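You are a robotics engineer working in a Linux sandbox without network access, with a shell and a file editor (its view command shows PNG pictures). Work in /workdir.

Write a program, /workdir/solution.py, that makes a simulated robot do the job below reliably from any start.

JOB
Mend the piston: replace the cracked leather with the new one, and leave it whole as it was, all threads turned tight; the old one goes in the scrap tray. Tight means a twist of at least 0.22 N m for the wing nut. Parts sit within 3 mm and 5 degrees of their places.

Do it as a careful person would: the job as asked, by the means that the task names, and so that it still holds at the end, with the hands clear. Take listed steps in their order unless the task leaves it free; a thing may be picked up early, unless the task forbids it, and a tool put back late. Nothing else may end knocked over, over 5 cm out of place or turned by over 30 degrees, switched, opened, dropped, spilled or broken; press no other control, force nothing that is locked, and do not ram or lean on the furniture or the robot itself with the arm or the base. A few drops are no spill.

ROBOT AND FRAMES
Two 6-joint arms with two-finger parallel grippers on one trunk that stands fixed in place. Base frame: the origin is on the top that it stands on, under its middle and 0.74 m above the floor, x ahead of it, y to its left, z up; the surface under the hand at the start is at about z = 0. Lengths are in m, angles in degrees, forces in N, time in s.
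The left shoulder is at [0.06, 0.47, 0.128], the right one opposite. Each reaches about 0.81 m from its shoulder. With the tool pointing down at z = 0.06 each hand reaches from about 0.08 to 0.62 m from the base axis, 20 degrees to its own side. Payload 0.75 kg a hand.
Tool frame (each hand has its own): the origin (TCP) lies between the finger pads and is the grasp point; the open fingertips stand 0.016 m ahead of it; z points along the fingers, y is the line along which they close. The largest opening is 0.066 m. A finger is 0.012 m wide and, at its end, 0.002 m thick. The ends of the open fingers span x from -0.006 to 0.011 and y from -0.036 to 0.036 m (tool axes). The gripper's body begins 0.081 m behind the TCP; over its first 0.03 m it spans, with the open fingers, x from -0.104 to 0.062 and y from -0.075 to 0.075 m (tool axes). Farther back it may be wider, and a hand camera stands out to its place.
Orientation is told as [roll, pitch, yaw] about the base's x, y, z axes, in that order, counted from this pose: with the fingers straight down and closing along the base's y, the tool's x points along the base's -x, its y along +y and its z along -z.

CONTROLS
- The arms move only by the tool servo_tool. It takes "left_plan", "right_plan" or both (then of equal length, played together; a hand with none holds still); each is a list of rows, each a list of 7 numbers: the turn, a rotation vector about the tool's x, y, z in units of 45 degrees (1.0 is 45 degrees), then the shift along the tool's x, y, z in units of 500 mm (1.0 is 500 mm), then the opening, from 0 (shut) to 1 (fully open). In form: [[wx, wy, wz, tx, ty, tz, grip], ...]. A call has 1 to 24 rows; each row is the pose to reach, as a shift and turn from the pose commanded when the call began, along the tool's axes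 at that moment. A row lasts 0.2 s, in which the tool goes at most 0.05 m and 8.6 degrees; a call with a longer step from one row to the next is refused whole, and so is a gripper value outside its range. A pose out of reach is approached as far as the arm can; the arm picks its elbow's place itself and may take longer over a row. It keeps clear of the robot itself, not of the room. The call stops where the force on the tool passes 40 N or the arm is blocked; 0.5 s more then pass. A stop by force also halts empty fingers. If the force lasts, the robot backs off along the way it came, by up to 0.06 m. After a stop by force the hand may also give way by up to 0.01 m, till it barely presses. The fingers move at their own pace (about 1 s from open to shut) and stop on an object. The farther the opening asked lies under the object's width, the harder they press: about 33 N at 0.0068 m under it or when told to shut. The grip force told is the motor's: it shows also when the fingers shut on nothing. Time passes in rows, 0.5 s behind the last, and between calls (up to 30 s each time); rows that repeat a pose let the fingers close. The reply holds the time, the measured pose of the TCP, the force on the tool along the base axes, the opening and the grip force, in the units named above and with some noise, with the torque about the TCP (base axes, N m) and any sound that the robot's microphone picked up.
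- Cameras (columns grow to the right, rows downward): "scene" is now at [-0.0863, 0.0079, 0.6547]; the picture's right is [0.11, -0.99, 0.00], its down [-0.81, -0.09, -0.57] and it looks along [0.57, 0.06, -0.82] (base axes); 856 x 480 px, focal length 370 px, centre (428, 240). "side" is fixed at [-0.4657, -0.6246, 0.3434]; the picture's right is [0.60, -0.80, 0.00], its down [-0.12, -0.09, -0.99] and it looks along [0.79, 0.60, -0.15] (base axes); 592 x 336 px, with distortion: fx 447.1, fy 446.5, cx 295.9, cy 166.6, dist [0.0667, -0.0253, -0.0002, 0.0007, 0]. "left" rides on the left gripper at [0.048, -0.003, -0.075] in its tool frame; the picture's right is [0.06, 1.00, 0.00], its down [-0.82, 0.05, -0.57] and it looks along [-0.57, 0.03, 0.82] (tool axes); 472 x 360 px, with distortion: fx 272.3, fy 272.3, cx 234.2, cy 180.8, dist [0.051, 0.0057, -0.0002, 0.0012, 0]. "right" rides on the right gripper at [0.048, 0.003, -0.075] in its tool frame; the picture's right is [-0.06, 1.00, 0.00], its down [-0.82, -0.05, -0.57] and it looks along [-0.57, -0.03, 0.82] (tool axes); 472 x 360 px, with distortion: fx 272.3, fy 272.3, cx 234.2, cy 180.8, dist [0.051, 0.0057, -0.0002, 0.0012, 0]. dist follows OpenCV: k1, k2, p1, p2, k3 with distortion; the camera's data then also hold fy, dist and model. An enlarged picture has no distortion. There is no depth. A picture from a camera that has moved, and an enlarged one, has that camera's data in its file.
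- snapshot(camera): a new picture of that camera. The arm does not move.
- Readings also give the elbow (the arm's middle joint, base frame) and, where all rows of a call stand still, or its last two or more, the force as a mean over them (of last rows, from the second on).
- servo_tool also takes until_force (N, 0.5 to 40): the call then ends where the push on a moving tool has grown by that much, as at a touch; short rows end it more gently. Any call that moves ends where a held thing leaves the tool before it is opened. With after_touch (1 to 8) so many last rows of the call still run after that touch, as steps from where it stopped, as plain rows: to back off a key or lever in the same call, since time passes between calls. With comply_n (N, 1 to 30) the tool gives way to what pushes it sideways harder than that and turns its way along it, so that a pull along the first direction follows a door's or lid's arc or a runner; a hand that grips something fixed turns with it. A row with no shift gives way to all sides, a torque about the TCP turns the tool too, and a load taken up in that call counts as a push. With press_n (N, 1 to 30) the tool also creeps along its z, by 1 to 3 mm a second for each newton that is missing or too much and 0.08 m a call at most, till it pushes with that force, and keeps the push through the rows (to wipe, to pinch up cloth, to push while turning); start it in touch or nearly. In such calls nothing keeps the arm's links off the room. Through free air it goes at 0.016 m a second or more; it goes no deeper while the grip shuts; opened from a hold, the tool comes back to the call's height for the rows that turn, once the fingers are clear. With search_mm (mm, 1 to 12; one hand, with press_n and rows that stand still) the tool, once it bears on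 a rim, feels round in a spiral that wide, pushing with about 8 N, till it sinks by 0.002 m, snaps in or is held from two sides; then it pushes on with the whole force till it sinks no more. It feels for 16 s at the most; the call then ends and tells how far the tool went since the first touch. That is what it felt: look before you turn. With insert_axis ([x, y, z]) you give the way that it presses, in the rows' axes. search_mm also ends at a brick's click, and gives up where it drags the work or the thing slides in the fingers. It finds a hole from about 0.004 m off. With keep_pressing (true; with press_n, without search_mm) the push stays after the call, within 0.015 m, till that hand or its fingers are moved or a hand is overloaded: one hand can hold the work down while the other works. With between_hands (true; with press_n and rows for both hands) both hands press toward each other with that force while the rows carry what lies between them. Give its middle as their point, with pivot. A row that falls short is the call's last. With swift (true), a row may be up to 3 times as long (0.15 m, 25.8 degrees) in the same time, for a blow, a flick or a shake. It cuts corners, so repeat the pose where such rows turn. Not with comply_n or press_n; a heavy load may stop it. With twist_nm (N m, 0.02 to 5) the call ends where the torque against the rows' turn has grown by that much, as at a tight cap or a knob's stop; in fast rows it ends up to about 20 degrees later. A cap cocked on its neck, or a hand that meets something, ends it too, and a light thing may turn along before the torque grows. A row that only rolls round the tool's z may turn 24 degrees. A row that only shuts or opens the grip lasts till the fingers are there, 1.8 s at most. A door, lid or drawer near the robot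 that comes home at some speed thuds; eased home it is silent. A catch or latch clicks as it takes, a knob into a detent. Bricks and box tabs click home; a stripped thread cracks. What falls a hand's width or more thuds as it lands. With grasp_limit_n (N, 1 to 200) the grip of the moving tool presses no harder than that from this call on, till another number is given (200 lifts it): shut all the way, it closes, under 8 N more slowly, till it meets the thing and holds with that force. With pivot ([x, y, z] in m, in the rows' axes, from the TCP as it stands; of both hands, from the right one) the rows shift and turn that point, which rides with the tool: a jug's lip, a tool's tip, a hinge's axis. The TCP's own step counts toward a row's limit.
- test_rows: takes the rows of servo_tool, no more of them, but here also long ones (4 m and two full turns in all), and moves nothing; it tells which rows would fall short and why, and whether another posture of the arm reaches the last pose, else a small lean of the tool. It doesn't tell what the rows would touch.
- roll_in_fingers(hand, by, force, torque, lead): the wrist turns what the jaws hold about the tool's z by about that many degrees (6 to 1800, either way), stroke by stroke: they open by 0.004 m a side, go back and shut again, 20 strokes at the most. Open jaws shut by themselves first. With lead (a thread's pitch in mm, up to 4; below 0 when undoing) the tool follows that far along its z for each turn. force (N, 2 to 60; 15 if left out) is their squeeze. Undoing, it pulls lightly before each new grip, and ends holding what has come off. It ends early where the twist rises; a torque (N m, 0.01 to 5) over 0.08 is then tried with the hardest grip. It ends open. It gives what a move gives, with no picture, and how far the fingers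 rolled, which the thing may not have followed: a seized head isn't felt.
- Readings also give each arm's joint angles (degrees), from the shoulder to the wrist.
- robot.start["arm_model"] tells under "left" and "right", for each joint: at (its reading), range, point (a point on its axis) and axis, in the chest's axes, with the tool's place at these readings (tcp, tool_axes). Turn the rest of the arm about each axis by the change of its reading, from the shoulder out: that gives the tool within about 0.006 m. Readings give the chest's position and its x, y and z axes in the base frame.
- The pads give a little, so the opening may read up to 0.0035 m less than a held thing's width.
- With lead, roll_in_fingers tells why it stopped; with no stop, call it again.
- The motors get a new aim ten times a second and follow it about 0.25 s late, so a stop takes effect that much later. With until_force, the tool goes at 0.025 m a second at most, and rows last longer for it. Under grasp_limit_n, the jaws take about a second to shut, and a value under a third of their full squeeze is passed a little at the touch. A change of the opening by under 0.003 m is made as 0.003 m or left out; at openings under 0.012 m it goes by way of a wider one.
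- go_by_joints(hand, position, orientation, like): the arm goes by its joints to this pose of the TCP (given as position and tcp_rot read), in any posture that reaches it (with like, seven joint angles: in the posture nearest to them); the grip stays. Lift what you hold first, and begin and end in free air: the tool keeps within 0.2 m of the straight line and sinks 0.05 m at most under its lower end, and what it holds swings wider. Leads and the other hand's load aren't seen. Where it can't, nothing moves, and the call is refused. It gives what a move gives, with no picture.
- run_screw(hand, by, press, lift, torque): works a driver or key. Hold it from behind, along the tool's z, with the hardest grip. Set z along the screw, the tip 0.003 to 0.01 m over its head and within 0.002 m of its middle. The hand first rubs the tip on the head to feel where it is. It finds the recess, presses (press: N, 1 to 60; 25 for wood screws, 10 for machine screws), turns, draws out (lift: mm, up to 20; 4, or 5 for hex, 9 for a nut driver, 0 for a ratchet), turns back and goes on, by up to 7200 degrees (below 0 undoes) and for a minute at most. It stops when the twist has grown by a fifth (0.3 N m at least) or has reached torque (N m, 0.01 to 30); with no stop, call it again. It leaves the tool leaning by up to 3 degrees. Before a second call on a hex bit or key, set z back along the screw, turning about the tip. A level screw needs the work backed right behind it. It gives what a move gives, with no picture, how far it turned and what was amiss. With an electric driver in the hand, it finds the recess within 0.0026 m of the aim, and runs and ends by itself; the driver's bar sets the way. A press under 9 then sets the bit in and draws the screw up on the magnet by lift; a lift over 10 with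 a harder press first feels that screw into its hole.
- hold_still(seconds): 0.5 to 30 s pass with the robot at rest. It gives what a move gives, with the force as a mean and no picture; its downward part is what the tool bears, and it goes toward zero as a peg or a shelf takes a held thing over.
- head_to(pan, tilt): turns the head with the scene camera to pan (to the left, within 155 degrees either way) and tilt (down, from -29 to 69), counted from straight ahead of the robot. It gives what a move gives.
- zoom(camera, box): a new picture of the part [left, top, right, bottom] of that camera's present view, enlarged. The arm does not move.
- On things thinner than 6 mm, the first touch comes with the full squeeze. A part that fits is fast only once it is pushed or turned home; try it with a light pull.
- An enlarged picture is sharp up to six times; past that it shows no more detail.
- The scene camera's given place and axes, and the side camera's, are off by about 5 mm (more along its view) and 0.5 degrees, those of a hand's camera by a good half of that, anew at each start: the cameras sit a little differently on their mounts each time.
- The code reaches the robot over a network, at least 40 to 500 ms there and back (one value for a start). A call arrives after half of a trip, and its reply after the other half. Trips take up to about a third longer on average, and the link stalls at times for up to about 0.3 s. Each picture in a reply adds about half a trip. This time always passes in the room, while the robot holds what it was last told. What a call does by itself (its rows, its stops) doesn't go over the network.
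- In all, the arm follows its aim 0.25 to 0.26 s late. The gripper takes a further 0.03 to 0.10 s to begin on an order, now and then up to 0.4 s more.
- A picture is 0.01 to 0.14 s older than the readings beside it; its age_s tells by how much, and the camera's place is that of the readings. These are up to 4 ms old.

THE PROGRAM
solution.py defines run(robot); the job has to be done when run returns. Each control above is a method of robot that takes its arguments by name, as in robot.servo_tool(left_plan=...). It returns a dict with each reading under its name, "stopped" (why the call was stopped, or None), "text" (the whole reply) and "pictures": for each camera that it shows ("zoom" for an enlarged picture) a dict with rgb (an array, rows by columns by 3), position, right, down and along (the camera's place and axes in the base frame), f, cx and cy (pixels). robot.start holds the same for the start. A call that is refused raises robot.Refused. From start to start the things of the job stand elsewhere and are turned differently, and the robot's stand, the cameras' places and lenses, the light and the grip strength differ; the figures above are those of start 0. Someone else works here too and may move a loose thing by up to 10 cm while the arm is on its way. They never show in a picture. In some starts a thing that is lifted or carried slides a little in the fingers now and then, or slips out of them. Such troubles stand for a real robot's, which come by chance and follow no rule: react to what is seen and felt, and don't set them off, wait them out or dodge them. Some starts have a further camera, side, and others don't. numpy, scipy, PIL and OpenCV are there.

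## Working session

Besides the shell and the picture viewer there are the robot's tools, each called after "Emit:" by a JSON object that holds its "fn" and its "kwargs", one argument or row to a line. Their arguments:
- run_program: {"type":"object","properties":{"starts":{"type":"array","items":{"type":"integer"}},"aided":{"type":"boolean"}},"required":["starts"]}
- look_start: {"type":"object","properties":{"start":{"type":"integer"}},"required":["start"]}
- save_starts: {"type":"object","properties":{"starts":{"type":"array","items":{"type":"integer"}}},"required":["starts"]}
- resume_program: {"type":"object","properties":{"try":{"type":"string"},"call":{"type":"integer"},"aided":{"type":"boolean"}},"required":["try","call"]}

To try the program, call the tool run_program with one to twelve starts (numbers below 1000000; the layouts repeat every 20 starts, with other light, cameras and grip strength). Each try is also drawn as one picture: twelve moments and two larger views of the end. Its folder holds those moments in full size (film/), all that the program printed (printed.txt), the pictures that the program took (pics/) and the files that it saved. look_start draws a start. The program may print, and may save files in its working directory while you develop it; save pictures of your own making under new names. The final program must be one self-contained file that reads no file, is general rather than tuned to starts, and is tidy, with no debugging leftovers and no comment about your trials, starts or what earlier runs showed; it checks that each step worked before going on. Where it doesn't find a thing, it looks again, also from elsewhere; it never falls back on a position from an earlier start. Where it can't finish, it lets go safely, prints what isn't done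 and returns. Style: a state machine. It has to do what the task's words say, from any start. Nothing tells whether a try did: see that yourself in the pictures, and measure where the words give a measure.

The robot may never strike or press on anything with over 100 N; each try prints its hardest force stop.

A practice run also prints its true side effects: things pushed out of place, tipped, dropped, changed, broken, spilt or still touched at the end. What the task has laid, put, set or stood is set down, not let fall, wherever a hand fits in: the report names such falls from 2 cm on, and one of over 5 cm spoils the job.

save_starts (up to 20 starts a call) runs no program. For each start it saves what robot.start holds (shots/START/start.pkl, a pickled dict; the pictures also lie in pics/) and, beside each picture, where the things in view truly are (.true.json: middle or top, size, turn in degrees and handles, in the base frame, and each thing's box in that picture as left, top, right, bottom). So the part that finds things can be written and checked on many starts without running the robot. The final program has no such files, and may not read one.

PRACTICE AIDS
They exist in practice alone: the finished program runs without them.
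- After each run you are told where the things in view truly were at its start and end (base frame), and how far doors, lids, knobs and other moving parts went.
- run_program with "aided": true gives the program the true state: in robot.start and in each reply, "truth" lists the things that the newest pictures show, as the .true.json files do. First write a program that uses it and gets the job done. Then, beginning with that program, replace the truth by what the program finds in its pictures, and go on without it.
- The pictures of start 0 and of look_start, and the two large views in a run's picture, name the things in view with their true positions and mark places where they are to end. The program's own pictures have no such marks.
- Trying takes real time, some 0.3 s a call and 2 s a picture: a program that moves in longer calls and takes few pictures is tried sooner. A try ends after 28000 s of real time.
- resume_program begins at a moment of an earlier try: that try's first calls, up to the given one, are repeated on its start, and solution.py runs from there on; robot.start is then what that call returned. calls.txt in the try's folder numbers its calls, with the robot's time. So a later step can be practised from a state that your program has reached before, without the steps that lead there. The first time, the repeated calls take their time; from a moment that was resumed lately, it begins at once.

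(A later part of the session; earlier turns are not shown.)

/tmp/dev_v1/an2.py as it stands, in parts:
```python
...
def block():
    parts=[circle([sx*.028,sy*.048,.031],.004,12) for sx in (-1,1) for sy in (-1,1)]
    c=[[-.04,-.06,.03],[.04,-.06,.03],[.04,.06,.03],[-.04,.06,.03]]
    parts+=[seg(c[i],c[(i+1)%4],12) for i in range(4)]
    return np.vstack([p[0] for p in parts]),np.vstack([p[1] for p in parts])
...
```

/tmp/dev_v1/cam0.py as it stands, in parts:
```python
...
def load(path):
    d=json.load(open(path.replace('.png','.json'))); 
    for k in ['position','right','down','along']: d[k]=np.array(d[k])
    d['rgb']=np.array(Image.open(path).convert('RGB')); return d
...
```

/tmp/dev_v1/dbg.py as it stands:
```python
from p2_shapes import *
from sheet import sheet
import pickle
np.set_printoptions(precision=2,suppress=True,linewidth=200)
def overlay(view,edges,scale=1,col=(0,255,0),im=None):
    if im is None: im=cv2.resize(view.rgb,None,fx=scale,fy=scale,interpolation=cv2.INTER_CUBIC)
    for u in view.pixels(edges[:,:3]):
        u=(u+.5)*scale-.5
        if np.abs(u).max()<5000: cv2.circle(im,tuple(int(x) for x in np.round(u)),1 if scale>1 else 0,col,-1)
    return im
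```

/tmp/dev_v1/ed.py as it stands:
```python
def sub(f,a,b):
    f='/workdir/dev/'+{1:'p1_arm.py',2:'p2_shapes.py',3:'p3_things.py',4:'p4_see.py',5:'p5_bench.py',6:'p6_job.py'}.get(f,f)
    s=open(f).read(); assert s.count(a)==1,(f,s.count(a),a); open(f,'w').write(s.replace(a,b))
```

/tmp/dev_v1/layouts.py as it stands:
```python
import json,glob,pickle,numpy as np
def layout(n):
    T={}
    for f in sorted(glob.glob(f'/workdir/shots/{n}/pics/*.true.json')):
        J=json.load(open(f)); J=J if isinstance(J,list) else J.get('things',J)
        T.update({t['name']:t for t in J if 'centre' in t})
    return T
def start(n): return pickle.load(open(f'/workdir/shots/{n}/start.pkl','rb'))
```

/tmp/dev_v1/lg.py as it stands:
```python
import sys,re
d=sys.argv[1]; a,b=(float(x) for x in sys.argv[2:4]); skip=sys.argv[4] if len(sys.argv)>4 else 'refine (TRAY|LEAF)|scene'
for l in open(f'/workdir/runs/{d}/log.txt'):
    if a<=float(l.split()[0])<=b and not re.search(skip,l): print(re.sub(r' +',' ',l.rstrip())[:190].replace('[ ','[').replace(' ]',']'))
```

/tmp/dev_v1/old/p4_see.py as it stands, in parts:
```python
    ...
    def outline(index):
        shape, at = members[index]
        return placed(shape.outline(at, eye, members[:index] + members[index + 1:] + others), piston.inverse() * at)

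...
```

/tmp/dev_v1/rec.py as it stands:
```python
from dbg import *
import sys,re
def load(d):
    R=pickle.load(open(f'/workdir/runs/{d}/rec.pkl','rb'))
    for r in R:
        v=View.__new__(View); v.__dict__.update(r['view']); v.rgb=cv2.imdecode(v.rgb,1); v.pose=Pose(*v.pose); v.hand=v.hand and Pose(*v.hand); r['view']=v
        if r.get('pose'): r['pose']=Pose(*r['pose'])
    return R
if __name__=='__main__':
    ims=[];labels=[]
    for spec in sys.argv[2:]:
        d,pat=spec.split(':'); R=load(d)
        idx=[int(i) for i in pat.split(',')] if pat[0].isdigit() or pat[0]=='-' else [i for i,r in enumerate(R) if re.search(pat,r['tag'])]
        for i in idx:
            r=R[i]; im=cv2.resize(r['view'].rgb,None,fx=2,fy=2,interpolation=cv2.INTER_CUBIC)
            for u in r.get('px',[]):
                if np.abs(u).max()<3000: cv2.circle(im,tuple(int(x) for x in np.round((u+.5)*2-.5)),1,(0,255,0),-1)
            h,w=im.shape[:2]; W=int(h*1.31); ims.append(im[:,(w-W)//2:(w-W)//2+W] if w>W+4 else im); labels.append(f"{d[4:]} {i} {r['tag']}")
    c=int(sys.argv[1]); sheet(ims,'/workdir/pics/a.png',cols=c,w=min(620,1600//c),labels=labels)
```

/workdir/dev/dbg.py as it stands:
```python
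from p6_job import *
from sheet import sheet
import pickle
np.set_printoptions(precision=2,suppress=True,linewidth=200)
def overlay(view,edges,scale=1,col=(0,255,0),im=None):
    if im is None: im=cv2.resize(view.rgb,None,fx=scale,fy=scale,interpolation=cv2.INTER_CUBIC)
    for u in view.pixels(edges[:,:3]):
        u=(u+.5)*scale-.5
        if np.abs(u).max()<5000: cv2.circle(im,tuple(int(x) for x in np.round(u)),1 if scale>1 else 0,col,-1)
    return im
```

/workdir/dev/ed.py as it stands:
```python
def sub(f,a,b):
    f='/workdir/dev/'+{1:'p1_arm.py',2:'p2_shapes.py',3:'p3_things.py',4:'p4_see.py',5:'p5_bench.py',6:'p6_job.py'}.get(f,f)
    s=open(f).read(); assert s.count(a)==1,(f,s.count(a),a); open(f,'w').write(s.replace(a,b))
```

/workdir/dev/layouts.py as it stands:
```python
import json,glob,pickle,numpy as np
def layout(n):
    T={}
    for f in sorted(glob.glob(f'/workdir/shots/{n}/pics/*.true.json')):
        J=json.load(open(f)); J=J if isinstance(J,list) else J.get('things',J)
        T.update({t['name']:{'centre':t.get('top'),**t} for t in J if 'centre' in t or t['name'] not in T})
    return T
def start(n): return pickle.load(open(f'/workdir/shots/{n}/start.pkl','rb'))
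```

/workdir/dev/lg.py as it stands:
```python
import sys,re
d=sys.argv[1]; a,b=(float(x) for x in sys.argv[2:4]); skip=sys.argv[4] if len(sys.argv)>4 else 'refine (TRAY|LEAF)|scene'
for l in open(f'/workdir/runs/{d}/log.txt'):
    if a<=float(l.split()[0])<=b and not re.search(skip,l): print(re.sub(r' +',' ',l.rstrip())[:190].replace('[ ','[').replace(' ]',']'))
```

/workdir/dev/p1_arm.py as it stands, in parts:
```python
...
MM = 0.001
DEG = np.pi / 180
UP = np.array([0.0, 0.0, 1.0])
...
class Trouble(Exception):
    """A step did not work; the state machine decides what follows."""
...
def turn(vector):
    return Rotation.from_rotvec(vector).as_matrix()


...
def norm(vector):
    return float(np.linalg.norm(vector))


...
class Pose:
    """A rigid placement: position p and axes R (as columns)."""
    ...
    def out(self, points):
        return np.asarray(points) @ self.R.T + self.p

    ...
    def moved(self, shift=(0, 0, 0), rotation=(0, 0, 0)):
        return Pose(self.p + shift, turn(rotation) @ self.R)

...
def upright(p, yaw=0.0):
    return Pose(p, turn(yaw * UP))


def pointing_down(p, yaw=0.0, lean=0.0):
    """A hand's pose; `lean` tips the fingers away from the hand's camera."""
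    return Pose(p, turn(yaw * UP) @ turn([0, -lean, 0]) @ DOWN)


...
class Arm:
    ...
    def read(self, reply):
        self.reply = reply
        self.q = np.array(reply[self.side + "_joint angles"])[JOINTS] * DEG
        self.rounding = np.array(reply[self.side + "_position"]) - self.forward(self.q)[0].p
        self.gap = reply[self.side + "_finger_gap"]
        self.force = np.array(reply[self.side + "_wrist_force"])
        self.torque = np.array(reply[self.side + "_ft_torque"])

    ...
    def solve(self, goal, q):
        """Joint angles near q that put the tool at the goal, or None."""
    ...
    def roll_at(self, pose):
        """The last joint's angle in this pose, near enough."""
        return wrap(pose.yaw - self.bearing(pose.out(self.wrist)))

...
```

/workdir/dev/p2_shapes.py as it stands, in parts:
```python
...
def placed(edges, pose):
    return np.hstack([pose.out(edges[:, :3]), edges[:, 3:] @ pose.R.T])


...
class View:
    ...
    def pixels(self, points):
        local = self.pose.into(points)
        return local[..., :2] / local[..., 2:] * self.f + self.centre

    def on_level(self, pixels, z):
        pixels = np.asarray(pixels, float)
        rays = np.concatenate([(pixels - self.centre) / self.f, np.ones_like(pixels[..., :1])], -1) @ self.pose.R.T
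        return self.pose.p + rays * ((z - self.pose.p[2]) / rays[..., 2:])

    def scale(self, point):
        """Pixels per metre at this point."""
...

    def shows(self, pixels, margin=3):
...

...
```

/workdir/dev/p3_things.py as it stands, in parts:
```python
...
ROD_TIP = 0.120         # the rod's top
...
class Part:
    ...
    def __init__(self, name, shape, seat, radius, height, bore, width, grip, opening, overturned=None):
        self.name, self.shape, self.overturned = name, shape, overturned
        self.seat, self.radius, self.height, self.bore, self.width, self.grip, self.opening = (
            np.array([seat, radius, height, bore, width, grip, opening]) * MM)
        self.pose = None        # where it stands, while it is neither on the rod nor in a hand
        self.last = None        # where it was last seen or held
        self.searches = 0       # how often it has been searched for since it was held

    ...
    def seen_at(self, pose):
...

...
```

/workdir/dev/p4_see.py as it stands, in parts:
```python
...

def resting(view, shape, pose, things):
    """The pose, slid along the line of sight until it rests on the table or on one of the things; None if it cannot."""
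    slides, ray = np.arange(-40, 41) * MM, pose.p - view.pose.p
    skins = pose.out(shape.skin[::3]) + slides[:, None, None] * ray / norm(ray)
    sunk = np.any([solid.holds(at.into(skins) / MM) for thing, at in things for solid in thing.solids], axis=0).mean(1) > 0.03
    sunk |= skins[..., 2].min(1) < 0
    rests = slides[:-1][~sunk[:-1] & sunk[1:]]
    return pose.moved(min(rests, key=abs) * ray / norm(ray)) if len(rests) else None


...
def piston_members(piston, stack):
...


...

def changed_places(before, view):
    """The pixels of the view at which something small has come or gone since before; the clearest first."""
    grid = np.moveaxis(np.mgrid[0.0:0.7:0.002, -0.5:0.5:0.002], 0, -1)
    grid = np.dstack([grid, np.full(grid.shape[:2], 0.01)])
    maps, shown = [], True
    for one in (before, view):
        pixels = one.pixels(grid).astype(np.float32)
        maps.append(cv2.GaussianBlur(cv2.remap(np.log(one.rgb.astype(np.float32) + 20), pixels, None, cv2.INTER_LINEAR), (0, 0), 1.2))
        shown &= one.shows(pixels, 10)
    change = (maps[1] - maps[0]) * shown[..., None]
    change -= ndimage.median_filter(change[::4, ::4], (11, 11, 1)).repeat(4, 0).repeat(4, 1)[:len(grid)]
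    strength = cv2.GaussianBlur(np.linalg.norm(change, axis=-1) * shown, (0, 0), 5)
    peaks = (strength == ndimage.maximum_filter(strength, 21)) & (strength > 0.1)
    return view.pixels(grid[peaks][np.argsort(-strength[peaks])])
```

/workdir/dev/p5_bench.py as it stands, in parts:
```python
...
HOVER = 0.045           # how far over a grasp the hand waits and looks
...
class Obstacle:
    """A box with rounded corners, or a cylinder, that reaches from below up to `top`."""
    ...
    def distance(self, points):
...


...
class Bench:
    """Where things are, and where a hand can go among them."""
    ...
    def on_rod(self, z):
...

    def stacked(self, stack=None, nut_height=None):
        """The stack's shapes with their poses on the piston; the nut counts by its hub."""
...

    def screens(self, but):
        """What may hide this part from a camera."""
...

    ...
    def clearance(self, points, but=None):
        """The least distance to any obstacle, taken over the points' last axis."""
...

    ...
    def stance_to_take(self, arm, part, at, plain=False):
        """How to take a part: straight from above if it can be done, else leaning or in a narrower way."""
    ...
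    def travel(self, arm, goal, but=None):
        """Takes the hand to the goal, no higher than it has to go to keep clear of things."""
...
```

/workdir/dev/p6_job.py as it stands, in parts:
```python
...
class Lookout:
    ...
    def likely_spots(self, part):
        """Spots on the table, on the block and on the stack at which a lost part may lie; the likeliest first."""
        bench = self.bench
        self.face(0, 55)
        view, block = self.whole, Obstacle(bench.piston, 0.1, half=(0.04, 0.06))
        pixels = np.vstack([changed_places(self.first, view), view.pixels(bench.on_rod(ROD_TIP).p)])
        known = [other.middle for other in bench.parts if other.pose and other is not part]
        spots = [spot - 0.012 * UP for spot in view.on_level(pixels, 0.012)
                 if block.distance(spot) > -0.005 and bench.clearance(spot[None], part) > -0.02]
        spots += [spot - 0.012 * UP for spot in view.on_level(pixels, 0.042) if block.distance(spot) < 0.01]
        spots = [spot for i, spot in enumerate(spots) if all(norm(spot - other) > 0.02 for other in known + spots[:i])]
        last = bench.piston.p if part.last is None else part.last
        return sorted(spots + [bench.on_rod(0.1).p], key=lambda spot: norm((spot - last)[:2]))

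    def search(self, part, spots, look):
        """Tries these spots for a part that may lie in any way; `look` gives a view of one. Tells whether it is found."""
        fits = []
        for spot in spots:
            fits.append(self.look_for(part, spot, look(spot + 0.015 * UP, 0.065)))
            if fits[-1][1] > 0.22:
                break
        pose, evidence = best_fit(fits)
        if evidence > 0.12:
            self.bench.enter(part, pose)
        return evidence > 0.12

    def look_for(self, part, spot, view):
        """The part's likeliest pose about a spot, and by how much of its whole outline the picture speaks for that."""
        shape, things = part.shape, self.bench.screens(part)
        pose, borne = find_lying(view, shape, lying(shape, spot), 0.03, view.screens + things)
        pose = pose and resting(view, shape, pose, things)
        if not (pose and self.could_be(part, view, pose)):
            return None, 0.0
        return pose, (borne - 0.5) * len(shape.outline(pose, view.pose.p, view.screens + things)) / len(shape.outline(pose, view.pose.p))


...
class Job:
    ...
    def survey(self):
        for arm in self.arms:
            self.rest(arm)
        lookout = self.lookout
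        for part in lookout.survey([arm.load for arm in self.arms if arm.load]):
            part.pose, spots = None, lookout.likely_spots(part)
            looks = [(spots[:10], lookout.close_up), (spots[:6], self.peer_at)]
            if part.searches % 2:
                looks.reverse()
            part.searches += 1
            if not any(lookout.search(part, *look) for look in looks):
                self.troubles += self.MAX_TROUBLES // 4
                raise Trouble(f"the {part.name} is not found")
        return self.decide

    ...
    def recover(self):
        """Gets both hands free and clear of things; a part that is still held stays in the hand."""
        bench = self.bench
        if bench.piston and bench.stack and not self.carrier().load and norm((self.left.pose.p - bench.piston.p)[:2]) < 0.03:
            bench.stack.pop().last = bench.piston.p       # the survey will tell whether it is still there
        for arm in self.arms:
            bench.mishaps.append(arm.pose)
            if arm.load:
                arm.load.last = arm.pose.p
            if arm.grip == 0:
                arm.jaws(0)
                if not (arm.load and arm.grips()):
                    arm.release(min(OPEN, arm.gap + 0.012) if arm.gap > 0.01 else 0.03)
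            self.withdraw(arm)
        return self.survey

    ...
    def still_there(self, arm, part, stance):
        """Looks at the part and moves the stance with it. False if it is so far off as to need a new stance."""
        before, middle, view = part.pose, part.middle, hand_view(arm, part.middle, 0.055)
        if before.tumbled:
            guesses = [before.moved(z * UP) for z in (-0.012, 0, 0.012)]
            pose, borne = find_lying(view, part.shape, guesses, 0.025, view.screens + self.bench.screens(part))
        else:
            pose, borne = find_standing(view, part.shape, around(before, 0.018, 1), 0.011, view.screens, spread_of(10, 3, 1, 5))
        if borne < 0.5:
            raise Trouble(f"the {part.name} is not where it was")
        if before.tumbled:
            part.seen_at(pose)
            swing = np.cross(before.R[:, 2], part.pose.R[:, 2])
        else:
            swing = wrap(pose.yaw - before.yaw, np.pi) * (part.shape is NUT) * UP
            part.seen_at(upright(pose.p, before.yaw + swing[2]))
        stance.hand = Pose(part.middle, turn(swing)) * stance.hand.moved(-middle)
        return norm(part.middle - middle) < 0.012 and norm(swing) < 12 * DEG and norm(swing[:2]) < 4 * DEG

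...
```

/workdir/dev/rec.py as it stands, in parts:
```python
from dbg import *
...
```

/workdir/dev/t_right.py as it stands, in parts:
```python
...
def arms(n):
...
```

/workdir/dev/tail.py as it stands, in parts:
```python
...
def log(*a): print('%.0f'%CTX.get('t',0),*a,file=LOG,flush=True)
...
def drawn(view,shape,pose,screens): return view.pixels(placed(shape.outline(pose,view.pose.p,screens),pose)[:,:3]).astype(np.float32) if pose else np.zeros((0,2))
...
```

View /workdir/pics/a.png

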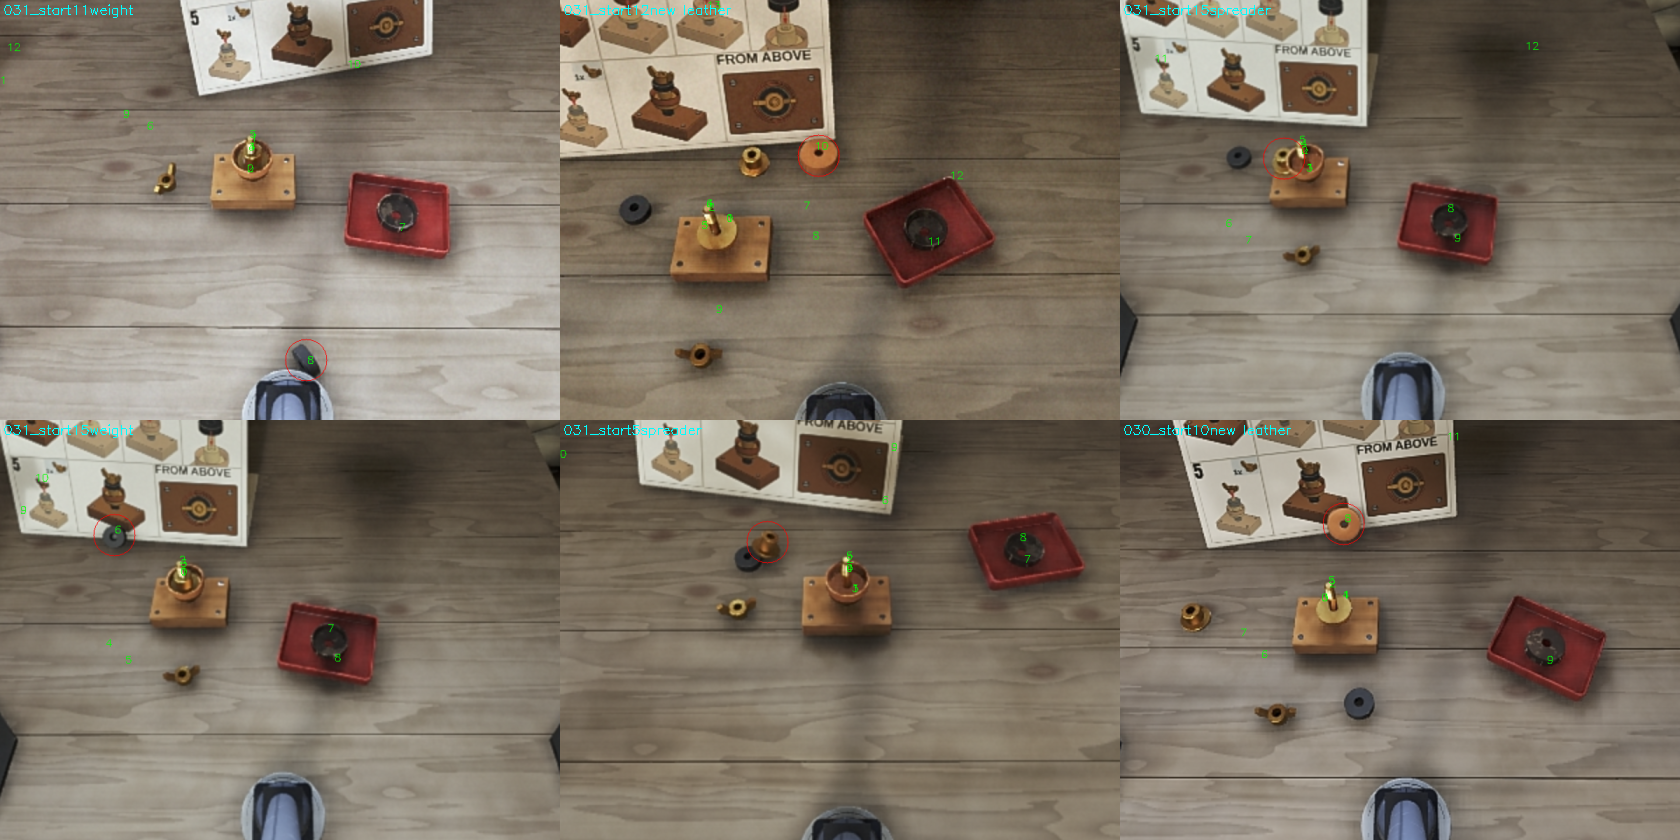

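```bash
cd /workdir/dev; cat > _e.py <<'E'
from ed import sub
import re
s=open('p4_see.py').read(); i=s.index('def changed_places')
s=s[:i]+'''def newcomers(before, view, known):
    """The pixels at which something small has turned up since before, other than the known things; the clearest first."""
    grid = np.moveaxis(np.mgrid[0.0:0.7:0.002, -0.5:0.5:0.002], 0, -1)
    grid = np.dstack([grid, np.full(grid.shape[:2], 0.01)])

    def seen(one, image):
        return cv2.remap(image.astype(np.float32), one.pixels(grid).astype(np.float32), None, cv2.INTER_LINEAR)

    def contrast(image):
        ground = ndimage.median_filter(image[::4, ::4], (15, 15, 1)).repeat(4, 0).repeat(4, 1)[:len(grid)]
        return np.linalg.norm(cv2.GaussianBlur(image - ground, (0, 0), 1.2), axis=-1)
    free = np.pad(np.ones(view.size[::-1] - 20, np.uint8), 10)
    for shape, pose in known:
        cv2.fillConvexPoly(free, cv2.convexHull(np.int32(view.pixels(pose.out(shape.outline(pose, view.pose.p)[:, :3])))), 0)
    then, now = (np.log(seen(one, one.rgb) + 20) for one in (before, view))
    strength = np.minimum(contrast(now - then), contrast(now)) * seen(view, cv2.erode(free, np.ones((5, 5), np.uint8)))
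    strength = cv2.GaussianBlur(strength, (0, 0), 7)
    peaks = (strength == ndimage.maximum_filter(strength, 21)) & (strength > 0.06)
    return view.pixels(grid[peaks][np.argsort(-strength[peaks])])
'''
open('p4_see.py','w').write(s)
s=open('p6_job.py').read(); i=s.index('        view, block = self.whole, Obstacle'); j=s.index('    def search(')
s=s[:i]+'''        view, block = self.whole, Obstacle(bench.piston, 0.1, half=(0.04, 0.06))
        known = piston_members(bench.piston, bench.stacked(bench.mended))[1:] + bench.screens(part)[2:]
        spots = []
        for pixel in [*newcomers(self.first, view, known), view.pixels(bench.on_rod(ROD_TIP).p)]:
            low, high = (view.on_level(pixel, level + 0.012) - 0.012 * UP for level in (0.0, 0.03))
            spots += [low] * bool(block.distance(low) > -0.005 and bench.clearance(low[None], part) > -0.03)
            spots += [high] * bool(block.distance(high) < 0.01)
        return spots[:8] + [bench.on_rod(0.1).p]

'''+s[j:]
open('p6_job.py','w').write(s)
E
python3 _e.py; python3 t_spots.py 031,030,020 0
```

```text
031/10 cracked  180 rank 0 of 9 dist 4 from last 42 | 031/11 wing nut 0 rank 0 of 9 dist 6 from last 18 | 031/11 weight 90 rank 0 of 9 dist 1 from last 235 | 031/12 spreader 0 rank 0 of 9 dist 7 from last 98 | 031/12 cracked  0 rank 0 of 9 dist 10 from last 38 | 031/12 new leat 180 rank 0 of 9 dist 1 from last 158 | 031/13 spreader 0 rank 0 of 7 dist 9 from last 70 | 031/14 spreader 0 rank 0 of 9 dist 5 from last 47 | 031/15 spreader 0 rank 3 of 9 dist 12 from last 19 | 031/15 weight 138 rank 0 of 9 dist 8 from last 144 | 031/5 weight 0 rank 0 of 9 dist 9 from last 46 | 031/5 cracked  0 rank 0 of 9 dist 6 from last 54 | 031/5 new leat 180 rank 0 of 9 dist 11 from last 75 | 031/5 spreader 26 rank 0 of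 9 dist 11 from last 132 | 031/8 wing nut 0 rank 0 of 9 dist 4 from last 16 | 031/8 spreader 0 rank 0 of 9 dist 5 from last 44 | 031/8 wing nut 0 rank 0 of 9 dist 3 from last 10 | 030/10 cracked  180 rank 0 of 9 dist 9 from last 8 | 030/10 new leat 133 rank 0 of 9 dist 5 from last 163 | 030/5 weight 180 rank 0 of 9 dist 7 from last 31 | 030/5 spreader 112 rank 0 of 9 dist 15 from last 62 | 030/6 wing nut 90 rank 0 of 9 dist 16 from last 50 | 030/6 wing nut 90 rank 0 of 8 dist 13 from last 17 | 030/6 cracked  0 rank 0 of 9 dist 6 from last 5 | 030/6 new leat 0 rank 0 of 9 dist 23 from last 30 | 030/6 spreader 0 rank 0 of 9 dist 4 from last 112 | 030/7 cracked  0 rank 0 of 9 dist 8 from last 23 | 030/7 weight 90 rank 0 of 9 dist 10 from last 49 | 030/8 wing nut 127 rank 0 of 9 dist 5 from last 16 | 030/8 spreader 0 rank 0 of 9 dist 7 from last 162 | 030/9 wing nut 90 rank 0 of 9 dist 6 from last 71 | 030/9 weight 0 rank 0 of 9 dist 5 from last 164 | 030/9 spreader 112 rank 0 of 9 dist 7 from last 117 | 020/0 wing nut 0 rank 0 of 6 dist 5 from last 24 | 020/2 wing nut 0 rank 0 of 8 dist 10 from last 18 | 020/3 wing nut 90 rank 0 of 9 dist 5 from last 187 | 020/4 wing nut 0 rank 0 of 9 dist 8 from last 15 | 020/4 wing nut 0 rank 0 of 9 dist 9 from last 8 | 020/5 wing nut 0 rank 0 of 9 dist 14 from last 26 | 
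```

```bash
cd /workdir/dev; cat > _e.py <<'E'
from ed import sub
s=open('p6_job.py').read(); i=s.index('        spots = []\n        for pixel in [*newcomers'); j=s.index('    def search(')
s=s[:i]+'''        usual = [bench.on_rod(ROD_TIP).p] + [part.last] * (part.last is not None)
        spots = []
        for pixel in [*newcomers(self.first, view, known)[:5], *view.pixels(usual[::-1])]:
            low, high = (view.on_level(pixel, level + 0.012) - 0.012 * UP for level in (0.0, 0.03))
            spots += [low] * bool(block.distance(low) > -0.005 and bench.clearance(low[None], part) > -0.03)
            spots += [high] * bool(block.distance(high) < 0.01)
        return [spot for i, spot in enumerate(spots) if all(norm(spot - other) > 0.02 for other in spots[:i])] + [bench.on_rod(0.1).p]

'''+s[j:]
open('p6_job.py','w').write(s)
sub(6,'''            if arm.load:
                arm.load.last = arm.pose.p
''','')
sub(6,'''            looks = [(spots[:10], lookout.close_up), (spots[:6], self.peer_at)]
            if part.searches % 2:
                looks.reverse()
            part.searches += 1
            if not any(lookout.search(part, *look) for look in looks):
''','''            looks = (self.peer_at, lookout.close_up) if part.searches % 2 else (lookout.close_up, self.peer_at)
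            part.searches += 1
            if not any(lookout.search(part, spots, look) for look in looks):
''')
sub(3,"# where it was last seen or held","# where it was last seen or gripped")
E
python3 _e.py; grep -E "DROP|true|TROUBLE|lying|stand.*hand|right (l|r)|shut" /workdir/runs/031_start5/log.txt | awk '/DROP new/{p=1} p' | grep -vE " 0\.[2-5][0-9]? [0-9]+s$" | sed -E 's/ +/ /g' | cut -c1-130 | head -90
```

```text
469 DROP new leather 9 call 267
473 TROUBLE Trouble('the new leather has left the left hand') call 267 ['fit:1454', 'aim_at_rod:1720', 'travel:1146', 'move:317', 
475 shut left [355.3 7. 162.7] yaw 4 lean 0.4 q6 60 0.0
483 true new leather [431. 0. 9.] -49.0 180
483 #67 lying CUP scene [401.9 -4.6 -0.3] [430.4 -4. 8.9] tilt 177 yaw -7 0.78 8s
483 right left lean 45 span 54.0 open 66 pinch 9 left 97 merit -36
483 right left lean 45 span 54.0 open 66 pinch 9 left 97 merit -36
535 TROUBLE Trouble('the new leather is not where it was') call 288 ['fetch:1439', 'home_in:1674', 'still_there:1691']
559 #74 lying CUP hand [434.4 -6. -0.3] [430.4 -3.5 10. ] tilt 178 yaw -81 0.76 7s
559 right left lean 35 span 54.4 open 66 pinch 4 left 109 merit -35
559 right left lean 35 span 54.4 open 66 pinch 4 left 109 merit -35
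582 TROUBLE Trouble('the new leather is not where it was') call 305 ['fetch:1439', 'home_in:1674', 'still_there:1691']
592 #81 lying CUP scene [434.4 -8. -0.3] [430.5 -4. 8.8] tilt 177 yaw 2 0.79 8s
592 right left lean 35 span 54.0 open 66 pinch 4 left 106 merit -36
592 right left lean 35 span 54.0 open 66 pinch 4 left 106 merit -36
624 TROUBLE Trouble('the new leather is not where it was') call 319 ['fetch:1439', 'home_in:1674', 'still_there:1691']
648 #88 lying CUP hand [434.4 -8. -0.3] [430.7 -3.4 10. ] tilt 179 yaw -55 0.75 7s
648 right left lean -25 span 54.2 open 66 pinch 4 left 106 merit -36
648 right left lean -25 span 54.2 open 66 pinch 4 left 106 merit -36
674 #89 lying CUP hand [430.8 -3.5 5.7] [432.5 0.3 8.6] tilt 180 yaw 39 0.92 2s
678 #90 lying CUP hand [432.5 0.3 5.3] [432.7 0.5 9.5] tilt 179 yaw -38 0.95 2s
690 shut left [434.1 6.5 23. ] yaw 80 lean 24.4 q6 113 0.0548
692 true new leather [432. 2. 54.] -49.0 180
703 true new leather [261. 239. 73.] -96.0 105
719 true new leather [214. 235. 9.] -54.0 0
719 #100 lying CUP scene [229. 241.2 -0.3] [213. 230.9 8.8] tilt 1 yaw 56 0.94 10s
741 true new leather [125. 267. 9.] -59.0 0
741 #101 stand CUP hand [242. 242.2 -0.5] [29. 11.4 -0.7] 0 0.11
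741 TROUBLE Trouble('the new leather is not where it was') call 372 ['fetch:1439', 'home_in:1674', 'still_there:1691']
761 #109 stand CUP hand [121.4 264.9 0.7] [-3.1 1.9 0.9] 0 0.83
764 #110 stand CUP hand [122. 265.5 0.7] [0.6 0.5 0. ] 0 0.88
769 shut left [122.6 265.2 21.8] yaw -76 lean 0.2 q6 -5 0.0548
772 true new leather [126. 268. 53.] -59.0 0
780 true new leather [347. 2. 148.] 18.0 1
806 true new leather [321. -1. 71.] 14.0 0
812 #115 stand SPREADER hand [210.8 133.1 -0.5] [-2.6 1. 1.4] -66 0.77
815 #116 stand SPREADER hand [211. 133.7 -0.5] [0.2 0.6 0.1] -66 0.85
819 shut left [211.1 133.5 30.7] yaw -66 lean 0.0 q6 -3 0.0254
822 true brass spreader [214. 136. 56.] -151.0 0
822 DROP spreader 15 call 422
826 TROUBLE Trouble('the spreader has left the left hand') call 422 ['fit:1454', 'aim_at_rod:1720', 'travel:1146', 'move:317', 'fo
828 shut left [340.5 13. 178.3] yaw 16 lean 0.5 q6 72 0.0
836 true brass spreader [427. 117. 21.] -79.0 26
836 #123 lying SPREADER scene [356.8 -3.8 29.7] [324.8 0.4 48.8] tilt 146 yaw 24 0.79 5s
836 #124 lying SPREADER scene [342.7 -12. -0.3] [343.1 -3.2 15.7] tilt 162 yaw 154 0.0 4s
836 #126 lying SPREADER scene [322.6 -11.4 29.7] [314. -3.5 58. ] tilt 165 yaw 159 0.68 5s
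836 #127 lying SPREADER scene [378.5 -4. -0.3] [344.6 -0.6 15.7] tilt 162 yaw 154 0.0 3s
836 #128 lying SPREADER scene [401.9 -4.6 -0.3] [365. -17.4 17.1] tilt 131 yaw -33 0.0 4s
836 right left lean 45 span 42.6 open 64 pinch 4 left 82 merit -34
836 right left lean 45 span 42.6 open 64 pinch 4 left 82 merit -34
917 TROUBLE Trouble('the spreader is not where it was') call 448 ['fetch:1439', 'home_in:1674', 'still_there:1691']
942 #139 lying SPREADER hand [319.6 -3.8 99.7] [316.5 0.2 109.5] tilt 144 yaw -59 0.77 7s
942 right left lean 5 span 41.2 open 64 pinch 25 left 99 merit -25
942 right left lean 5 span 41.2 open 64 pinch 25 left 99 merit -25
955 #140 lying SPREADER hand [311.6 8. 113.6] [316.9 -1.1 94.1] tilt 146 yaw -53 0.88 2s
955 right left lean -5 span 42.8 open 64 pinch 4 left 91 merit -28
963 #141 lying SPREADER hand [312.6 4.6 92.8] [316.9 -1.9 95.8] tilt 150 yaw -45 0.88 2s
963 right left lean 5 span 42.6 open 64 pinch 4 left 105 merit -31
970 #142 lying SPREADER hand [312.4 2.6 95. ] [315.3 0.4 98.9] tilt 135 yaw -39 0.73 2s
970 right left lean -5 span 42.2 open 63 pinch 4 left 80 merit -19
977 #143 lying SPREADER hand [308.3 6.1 96.1] [316.3 -2.5 95.6] tilt 149 yaw -34 0.88 2s
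977 TROUBLE Trouble('the spreader does not keep still') call 474 ['fetch:1439', 'home_in:1680']
986 #150 lying SPREADER scene [322.6 -11.4 29.7] [319.8 0.4 50.3] tilt 163 yaw 152 0.91 6s
986 #151 lying SPREADER scene [342.7 -12. -0.3] [343.1 -3.2 15.7] tilt 162 yaw 154 0.0 4s
986 #152 lying SPREADER scene [356.8 -3.8 29.7] [319.7 0.7 50.7] tilt 163 yaw 150 0.93 5s
986 #153 lying SPREADER scene [378.5 -4. -0.3] [342.3 -5.8 15.7] tilt 162 yaw -51 0.0 3s
986 #154 lying SPREADER scene [401.9 -4.6 -0.3] [365. -17.4 17.1] tilt 131 yaw -33 0.0 4s
1062 #159 lying SPREADER hand [319.6 -3.8 99.7] [315.2 5. 107.1] tilt 162 yaw -6 0.74 6s
1062 right left lean -5 span 42.5 open 64 pinch 22 left 107 merit -35
1062 right left lean -5 span 42.5 open 64 pinch 22 left 107 merit -35
1077 #160 lying SPREADER hand [309.2 9. 122.8] [314.1 -2.5 105.6] tilt 156 yaw -10 0.83 2s
1077 right left lean -5 span 42.7 open 64 pinch 13 left 101 merit -28
1084 #161 lying SPREADER hand [308.9 -1.6 105.3] [316.6 -3.9 94.8] tilt 153 yaw -3 0.87 1s
1088 #162 lying SPREADER hand [310.7 -3.6 94.2] [316.5 -3.6 90.8] tilt 147 yaw 3 0.86 1s
1092 right left lean -5 span 42.7 open 64 pinch 7 left 92 merit -35
1098 #163 lying SPREADER hand [309.5 -4. 89.7] [316.7 -3.9 92.5] tilt 149 yaw 11 0.87 1s
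1102 #164 lying SPREADER hand [310.1 -5.2 91.6] [317. -4.5 91. ] tilt 149 yaw 22 0.88 1s
1106 right left lean -35 span 42.8 open 64 pinch 3 left 64 merit -23
1112 #165 lying SPREADER hand [310.8 -7. 90. ] [327.3 -1.4 94.9] tilt 148 yaw 25 0.67 2s
1116 #166 lying SPREADER hand [321. -4.4 93.8] [325.7 -2.4 100.7] tilt 159 yaw 45 0.6 2s
1120 TROUBLE Trouble('the spreader does not keep still') call 519 ['fetch:1439', 'home_in:1680']
1143 #172 lying SPREADER hand [319.6 -3.8 99.7] [316.9 0.4 107.8] tilt 143 yaw -57 0.76 6s
1143 right left lean 5 span 41.3 open 64 pinch 25 left 98 merit -25
1143 right left lean 5 span 41.3 open 64 pinch 25 left 98 merit -25
1155 #173 lying SPREADER hand [311.7 8.5 112.9] [316.4 -0.8 97.3] tilt 142 yaw -61 0.78 1s
1155 right left lean -5 span 42.6 open 64 pinch 4 left 87 merit -23
1162 #174 lying SPREADER hand [312.6 6.1 95.6] [317.1 -1.5 95.7] tilt 150 yaw -56 0.87 1s
1162 right left lean 5 span 42.6 open 64 pinch 4 left 105 merit -31
1169 #175 lying SPREADER hand [313.5 3.9 94.9] [316.3 -0.3 94.1] tilt 139 yaw -52 0.73 1s
1169 right left lean -5 span 42.3 open 63 pinch 4 left 84 merit -25
```

```bash
cd /workdir/dev; python3 lg.py 031_start5 483 626 'stand|refine|piston|true' | grep lying | cut -c1-120; python3 rec.py 4 031_start5:69,75,82,89,123,139,150,161
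```

```text
483 #64 lying CUP scene [348.6 -16. -0.3] [338.7 -5.6 25.8] tilt 173 yaw 104 0.47 5s
483 #65 lying CUP scene [328.3 -15.2 29.7] [365.2 -37. 18.8] tilt 73 yaw 2 0.47 6s
483 #66 lying CUP scene [319.6 -3.8 99.7] [358.7 -3.6 95.5] tilt 171 yaw -106 0.39 9s
483 #67 lying CUP scene [401.9 -4.6 -0.3] [430.4 -4. 8.9] tilt 177 yaw -7 0.78 8s
535 #68 lying CUP hand [428.7 -3.9 7.1] [433.8 0.7 11.5] tilt 175 yaw -86 0.35 1s
559 #74 lying CUP hand [434.4 -6. -0.3] [430.4 -3.5 10.] tilt 178 yaw -81 0.76 7s
582 #75 lying CUP hand [430.3 -3.2 6.7] [433.1 -0.2 10.7] tilt 176 yaw -80 0.43 2s
592 #81 lying CUP scene [434.4 -8. -0.3] [430.5 -4. 8.8] tilt 177 yaw 2 0.79 8s
624 #82 lying CUP hand [429.5 -4. 6.3] [432.9 -0.2 11.2] tilt 176 yaw -85 0.45 1s
```

View /workdir/pics/a.png

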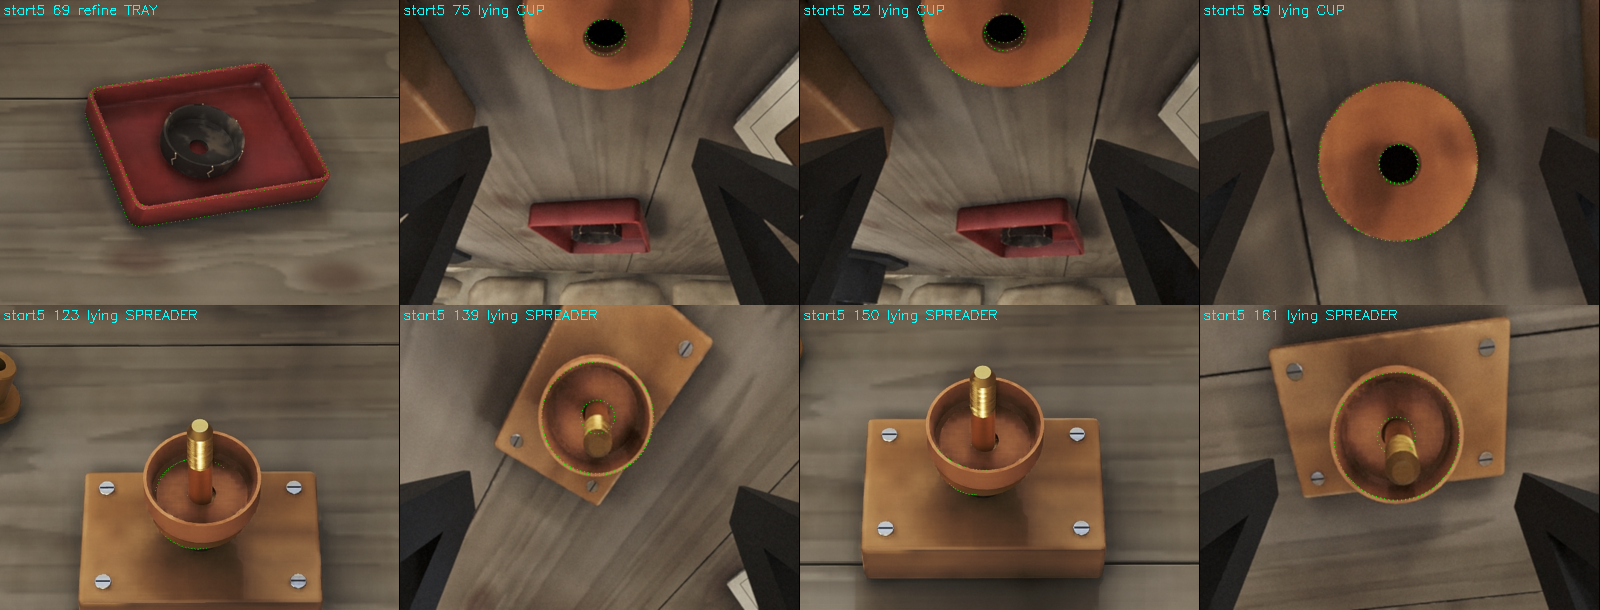

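```bash
cd /workdir/dev; cat > _e.py <<'E'
from ed import sub
sub(4,'''def resting(view''','''def share_apart(view, shape, pose, things):
    """The share of a shape's outline that shows, and does not run along an edge of one of the things."""
    eye = view.pose.p
    own, ways = view.drawn(placed(shape.outline(pose, eye, view.screens + things), pose))
    theirs, their_ways = view.drawn(np.vstack([placed(thing.outline(at, eye), at) for thing, at in things]))
    along = (np.linalg.norm(own[:, None] - theirs, axis=-1) < 3.5 * MM * view.scale(pose.p)) & (np.abs(ways @ their_ways.T) > 0.96)
    return np.sum(~along.any(1)) / len(shape.outline(pose, eye))


def resting(view''')
sub(6,'''        return pose, (borne - 0.5) * len(shape.outline(pose, view.pose.p, view.screens + things)) / len(shape.outline(pose, view.pose.p))
''','''        return pose, (borne - 0.5) * share_apart(view, shape, pose, things)
''')
sub(6,'''        if borne < 0.5:
            raise Trouble(f"the {part.name} is not where it was")
''','''        if borne < 0.5 * max(0.5, view.shows(view.pixels(before.out(part.shape.skin))).mean()):
            raise Trouble(f"the {part.name} is not where it was")
''')
E
python3 _e.py; grep -E "DROP|true|TROUBLE|lying|stand.*hand|right (l|r)|shut|!F|!!" /workdir/runs/031_start11/log.txt | awk '/DROP weight/{p=1} p' | grep -vE "scene.* 0\.[0-5][0-9]? [0-9]+s$" | sed -E 's/ +/ /g' | cut -c1-150 | uniq | head -70
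```

```text
603 DROP weight 15 call 294
608 TROUBLE Trouble('the weight has left the left hand') call 294 ['fit:1454', 'aim_at_rod:1720', 'travel:1146', 'move:317', 'follow:295']
610 shut left [295.5 53.2 161.3] yaw -84 lean 0.5 q6 -24 0.0
619 true iron valve weight [ 65. -22. 19.] 36.0 90
619 #72 lying WEIGHT scene [325.1 45.2 99.7] [324.6 37.4 80.9] tilt 36 yaw 179 0.63 7s
619 #74 lying WEIGHT scene [360.7 53.2 29.7] [329.6 45.8 67.2] tilt 113 yaw -78 0.71 3s
619 #78 lying WEIGHT scene [ 245. -159.5 -0.3] [ 270.5 -158.1 1.3] tilt 167 yaw 152 0.81 7s
619 right left lean 35 span 37.6 open 59 pinch 11 left 0 merit -1
685 #79 lying WEIGHT hand [ 256.9 -151.9 4.6] [ 251.7 -150.8 38. ] tilt 2 yaw 59 0.5 2s
694 #80 stand WEIGHT hand [ 253.5 -152.8 33.9] [ 1.9 -1.9 2.8] -26 0.4
694 TROUBLE Trouble('the weight is not where it was') call 320 ['fetch:1439', 'home_in:1674', 'still_there:1691']
705 TROUBLE Trouble('no hand can get at the weight') call 331 ['fetch:1437']
762 #115 lying WEIGHT hand [325.1 45.2 99.7] [318.9 51.9 118.4] tilt 27 yaw 162 0.73 7s
762 right left lean -5 span 38.3 open 59 pinch 11 left 0 merit 18
776 #116 lying WEIGHT hand [321.9 50.9 100.3] [312.2 48.3 123.5] tilt 25 yaw 176 0.7 2s
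776 right left lean -5 span 38.2 open 59 pinch 11 left 0 merit 20
784 #117 lying WEIGHT hand [315.2 48.1 105.3] [310.3 44.4 124.6] tilt 26 yaw 170 0.71 2s
789 #118 lying WEIGHT hand [313.2 43.9 106.4] [309.6 44.7 118.7] tilt 29 yaw 157 0.73 2s
794 right left lean -5 span 38.3 open 59 pinch 11 left 0 merit 18
799 #119 lying WEIGHT hand [312.7 43.4 100.6] [310.2 47.1 123.3] tilt 27 yaw 161 0.72 2s
804 #120 lying WEIGHT hand [313.1 46.1 105.2] [310.6 47.3 118.9] tilt 30 yaw 139 0.78 2s
809 right left lean -5 span 38.6 open 60 pinch 11 left 0 merit 17
815 #121 lying WEIGHT hand [313.2 45.1 100.9] [311.7 51. 122.5] tilt 27 yaw 142 0.73 2s
819 #122 lying WEIGHT hand [314.2 49.1 104.3] [315.5 49.7 112.8] tilt 29 yaw 150 0.76 2s
829 shut left [315.4 48.7 126.7] yaw -38 lean 8.1 q6 20 0.0
829 TROUBLE Trouble('the fingers have not got the weight') call 400 ['fetch:1442', 'close_on:1735']
830 shut left [315.4 48.6 126.7] yaw -38 lean 8.1 q6 20 0.0
842 #128 lying WEIGHT scene [322.7 53.2 29.7] [338.2 38.2 64.9] tilt 107 yaw -26 0.88 4s
842 #129 lying WEIGHT scene [325.1 45.2 99.7] [328.3 38. 75.5] tilt 35 yaw 166 0.62 8s
842 #131 lying WEIGHT scene [360.7 51.3 29.7] [329.3 45.1 66.9] tilt 110 yaw -77 0.75 3s
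842 #135 lying WEIGHT scene [ 288.8 -167.5 -0.3] [ 295.7 -170.8 -5.2] tilt 93 yaw -27 0.97 7s
842 right left lean 35 span 38.1 open 59 pinch 7 left 78 merit -37
906 #136 lying WEIGHT hand [ 271.2 -159.5 15.4] [ 266.5 -154.8 26.1] tilt 92 yaw -20 0.45 1s
906 TROUBLE Trouble('the weight is not where it was') call 424 ['fetch:1439', 'home_in:1674', 'still_there:1691']
934 #140 lying WEIGHT hand [ 288.8 -167.5 -0.3] [ 287.8 -172.3 0.9] tilt 94 yaw -47 0.82 6s
934 right left None
934 right right None
934 TROUBLE Trouble('no hand can get at the weight') call 435 ['fetch:1437']
956 #144 lying WEIGHT scene [ 290.8 -165.5 -0.3] [ 298.5 -173.2 -9. ] tilt 88 yaw -30 0.9 7s
956 #147 lying WEIGHT scene [322.7 53.2 29.7] [338.3 38.2 65.1] tilt 106 yaw -26 0.91 3s
956 #149 lying WEIGHT scene [360.7 51.3 29.7] [328.8 44.3 66.9] tilt 108 yaw -78 0.72 4s
956 #151 lying WEIGHT scene [ 67.5 -27.9 -0.3] [ 70. -25.6 14.8] tilt 90 yaw -54 0.72 8s
956 right left lean -25 span 38.0 open 59 pinch 12 left 15 merit -0
1011 TROUBLE Trouble('the left hand cannot reach [ 0.1 -0. 0.2]') call 451 ['fetch:1439', 'home_in:1672', 'travel:1146', 'move:314']
1029 #155 lying WEIGHT hand [ 67.5 -25.9 -0.3] [ 68.9 -28. 17.4] tilt 90 yaw -54 0.76 7s
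1029 right left lean -25 span 37.9 open 59 pinch 12 left 15 merit 1
1038 TROUBLE Trouble('the left hand cannot reach [0.1 0. 0.2]') call 461 ['fetch:1439', 'home_in:1672', 'travel:1146', 'move:314']
1048 #159 lying WEIGHT scene [ 67.5 -27.9 -0.3] [ 70. -25.6 14.6] tilt 90 yaw -54 0.7 8s
1048 #161 lying WEIGHT scene [ 247. -155.5 -0.3] [ 269.7 -160. -1.6] tilt 158 yaw 173 0.87 7s
1048 right left lean 35 span 39.1 open 61 pinch 11 left 6 merit -12
1096 #162 lying WEIGHT hand [ 253. -153.3 5.5] [ 258.8 -155.9 18.9] tilt 20 yaw -4 0.32 1s
1096 TROUBLE Trouble('the weight is not where it was') call 475 ['fetch:1439', 'home_in:1674', 'still_there:1691']
```

```bash
cd /workdir/dev; cat > _l.py <<'E'
from t_right import *
A=arms(11); b=Bench([a.shoulder for a in A]); b.piston=upright([.324,.052,0]); b.stack=[b.new,b.spreader]; part=b.weight; a=A[0]
print(a.limits.T/DEG)
R=turn(-54*DEG*UP)@turn([0,np.pi/2,0]); part.seen_at(Pose(np.array([.069,-.028,.02])-R@part.shape.middle,R))
s=b.stance_to_take(a,part,part.pose); print(s.hand.p*1e3,s.hand.yaw/DEG,s.hand.lean/DEG,a.roll_at(s.hand)/DEG,s.merit)
home=pointing_down([.3,.47,.22]); a.q=a.solve(home,np.r_[0,.2,1.6,0,1.4,0]); print(a.q/DEG)
def mv(*goals):
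    q=a.q
    for g in goals:
        q2=a.solve(g,q); print(g.p*1e3,round(g.yaw/DEG),round(g.lean/DEG),q2 if q2 is None else np.round(q2/DEG)); q=q if q2 is None else q2
a.move=mv; b.travel(a,s.hand.moved(HOVER*UP),part)
E
python3 _l.py | cut -c1-130 | awk 'NR<6 || NR>20'
```

```text
[[-175. -104.    2. -175. -105. -175.]
 [ 175.   70.  178.  175.  126.  175.]]
[ 75.57 -37.04  27.1 ] -53.99999999999999 24.99999999999999 29.531256663695835 0.0018166725715439529
[  0.1  -22.54 114.06  -0.    88.53   0.06]
[300. 470. 220.] 0 0 [  0. -23. 114.  -0.  89.   0.]
[153.63 139.32 129.97] -35 0 [ 74.   0. 109.   0.  71.  39.]
[143.87 117.28 123.54] -38 0 [ 77.   4. 105.   0.  71.  39.]
[134.11  95.23 117.11] -40 0 [ 79.   8. 102.   0.  71.  39.]
[124.36  73.19 133.37] -42 0 [81. 10. 95.  0. 75. 39.]
[114.6   51.14 162.3 ] -45 0 [83. 13. 85.  0. 82. 38.]
[104.84  29.1  188.96] -47 0 [84. 17. 75.  0. 88. 37.]
[ 95.08   7.05 190.53] -49 0 [86. 21. 68.  0. 91. 36.]
[ 85.32 -14.99 190.53] -52 0 [87. 26. 60.  0. 94. 35.]
[ 75.57 -37.04 190.53] -54 0 [88. 32. 50.  0. 98. 34.]
[ 71.94  -5.08 190.53] -54 25 None
[ 75.57 -37.04  72.1 ] -54 25 [ 84.  55.  35.  13. 112.  32.]
```

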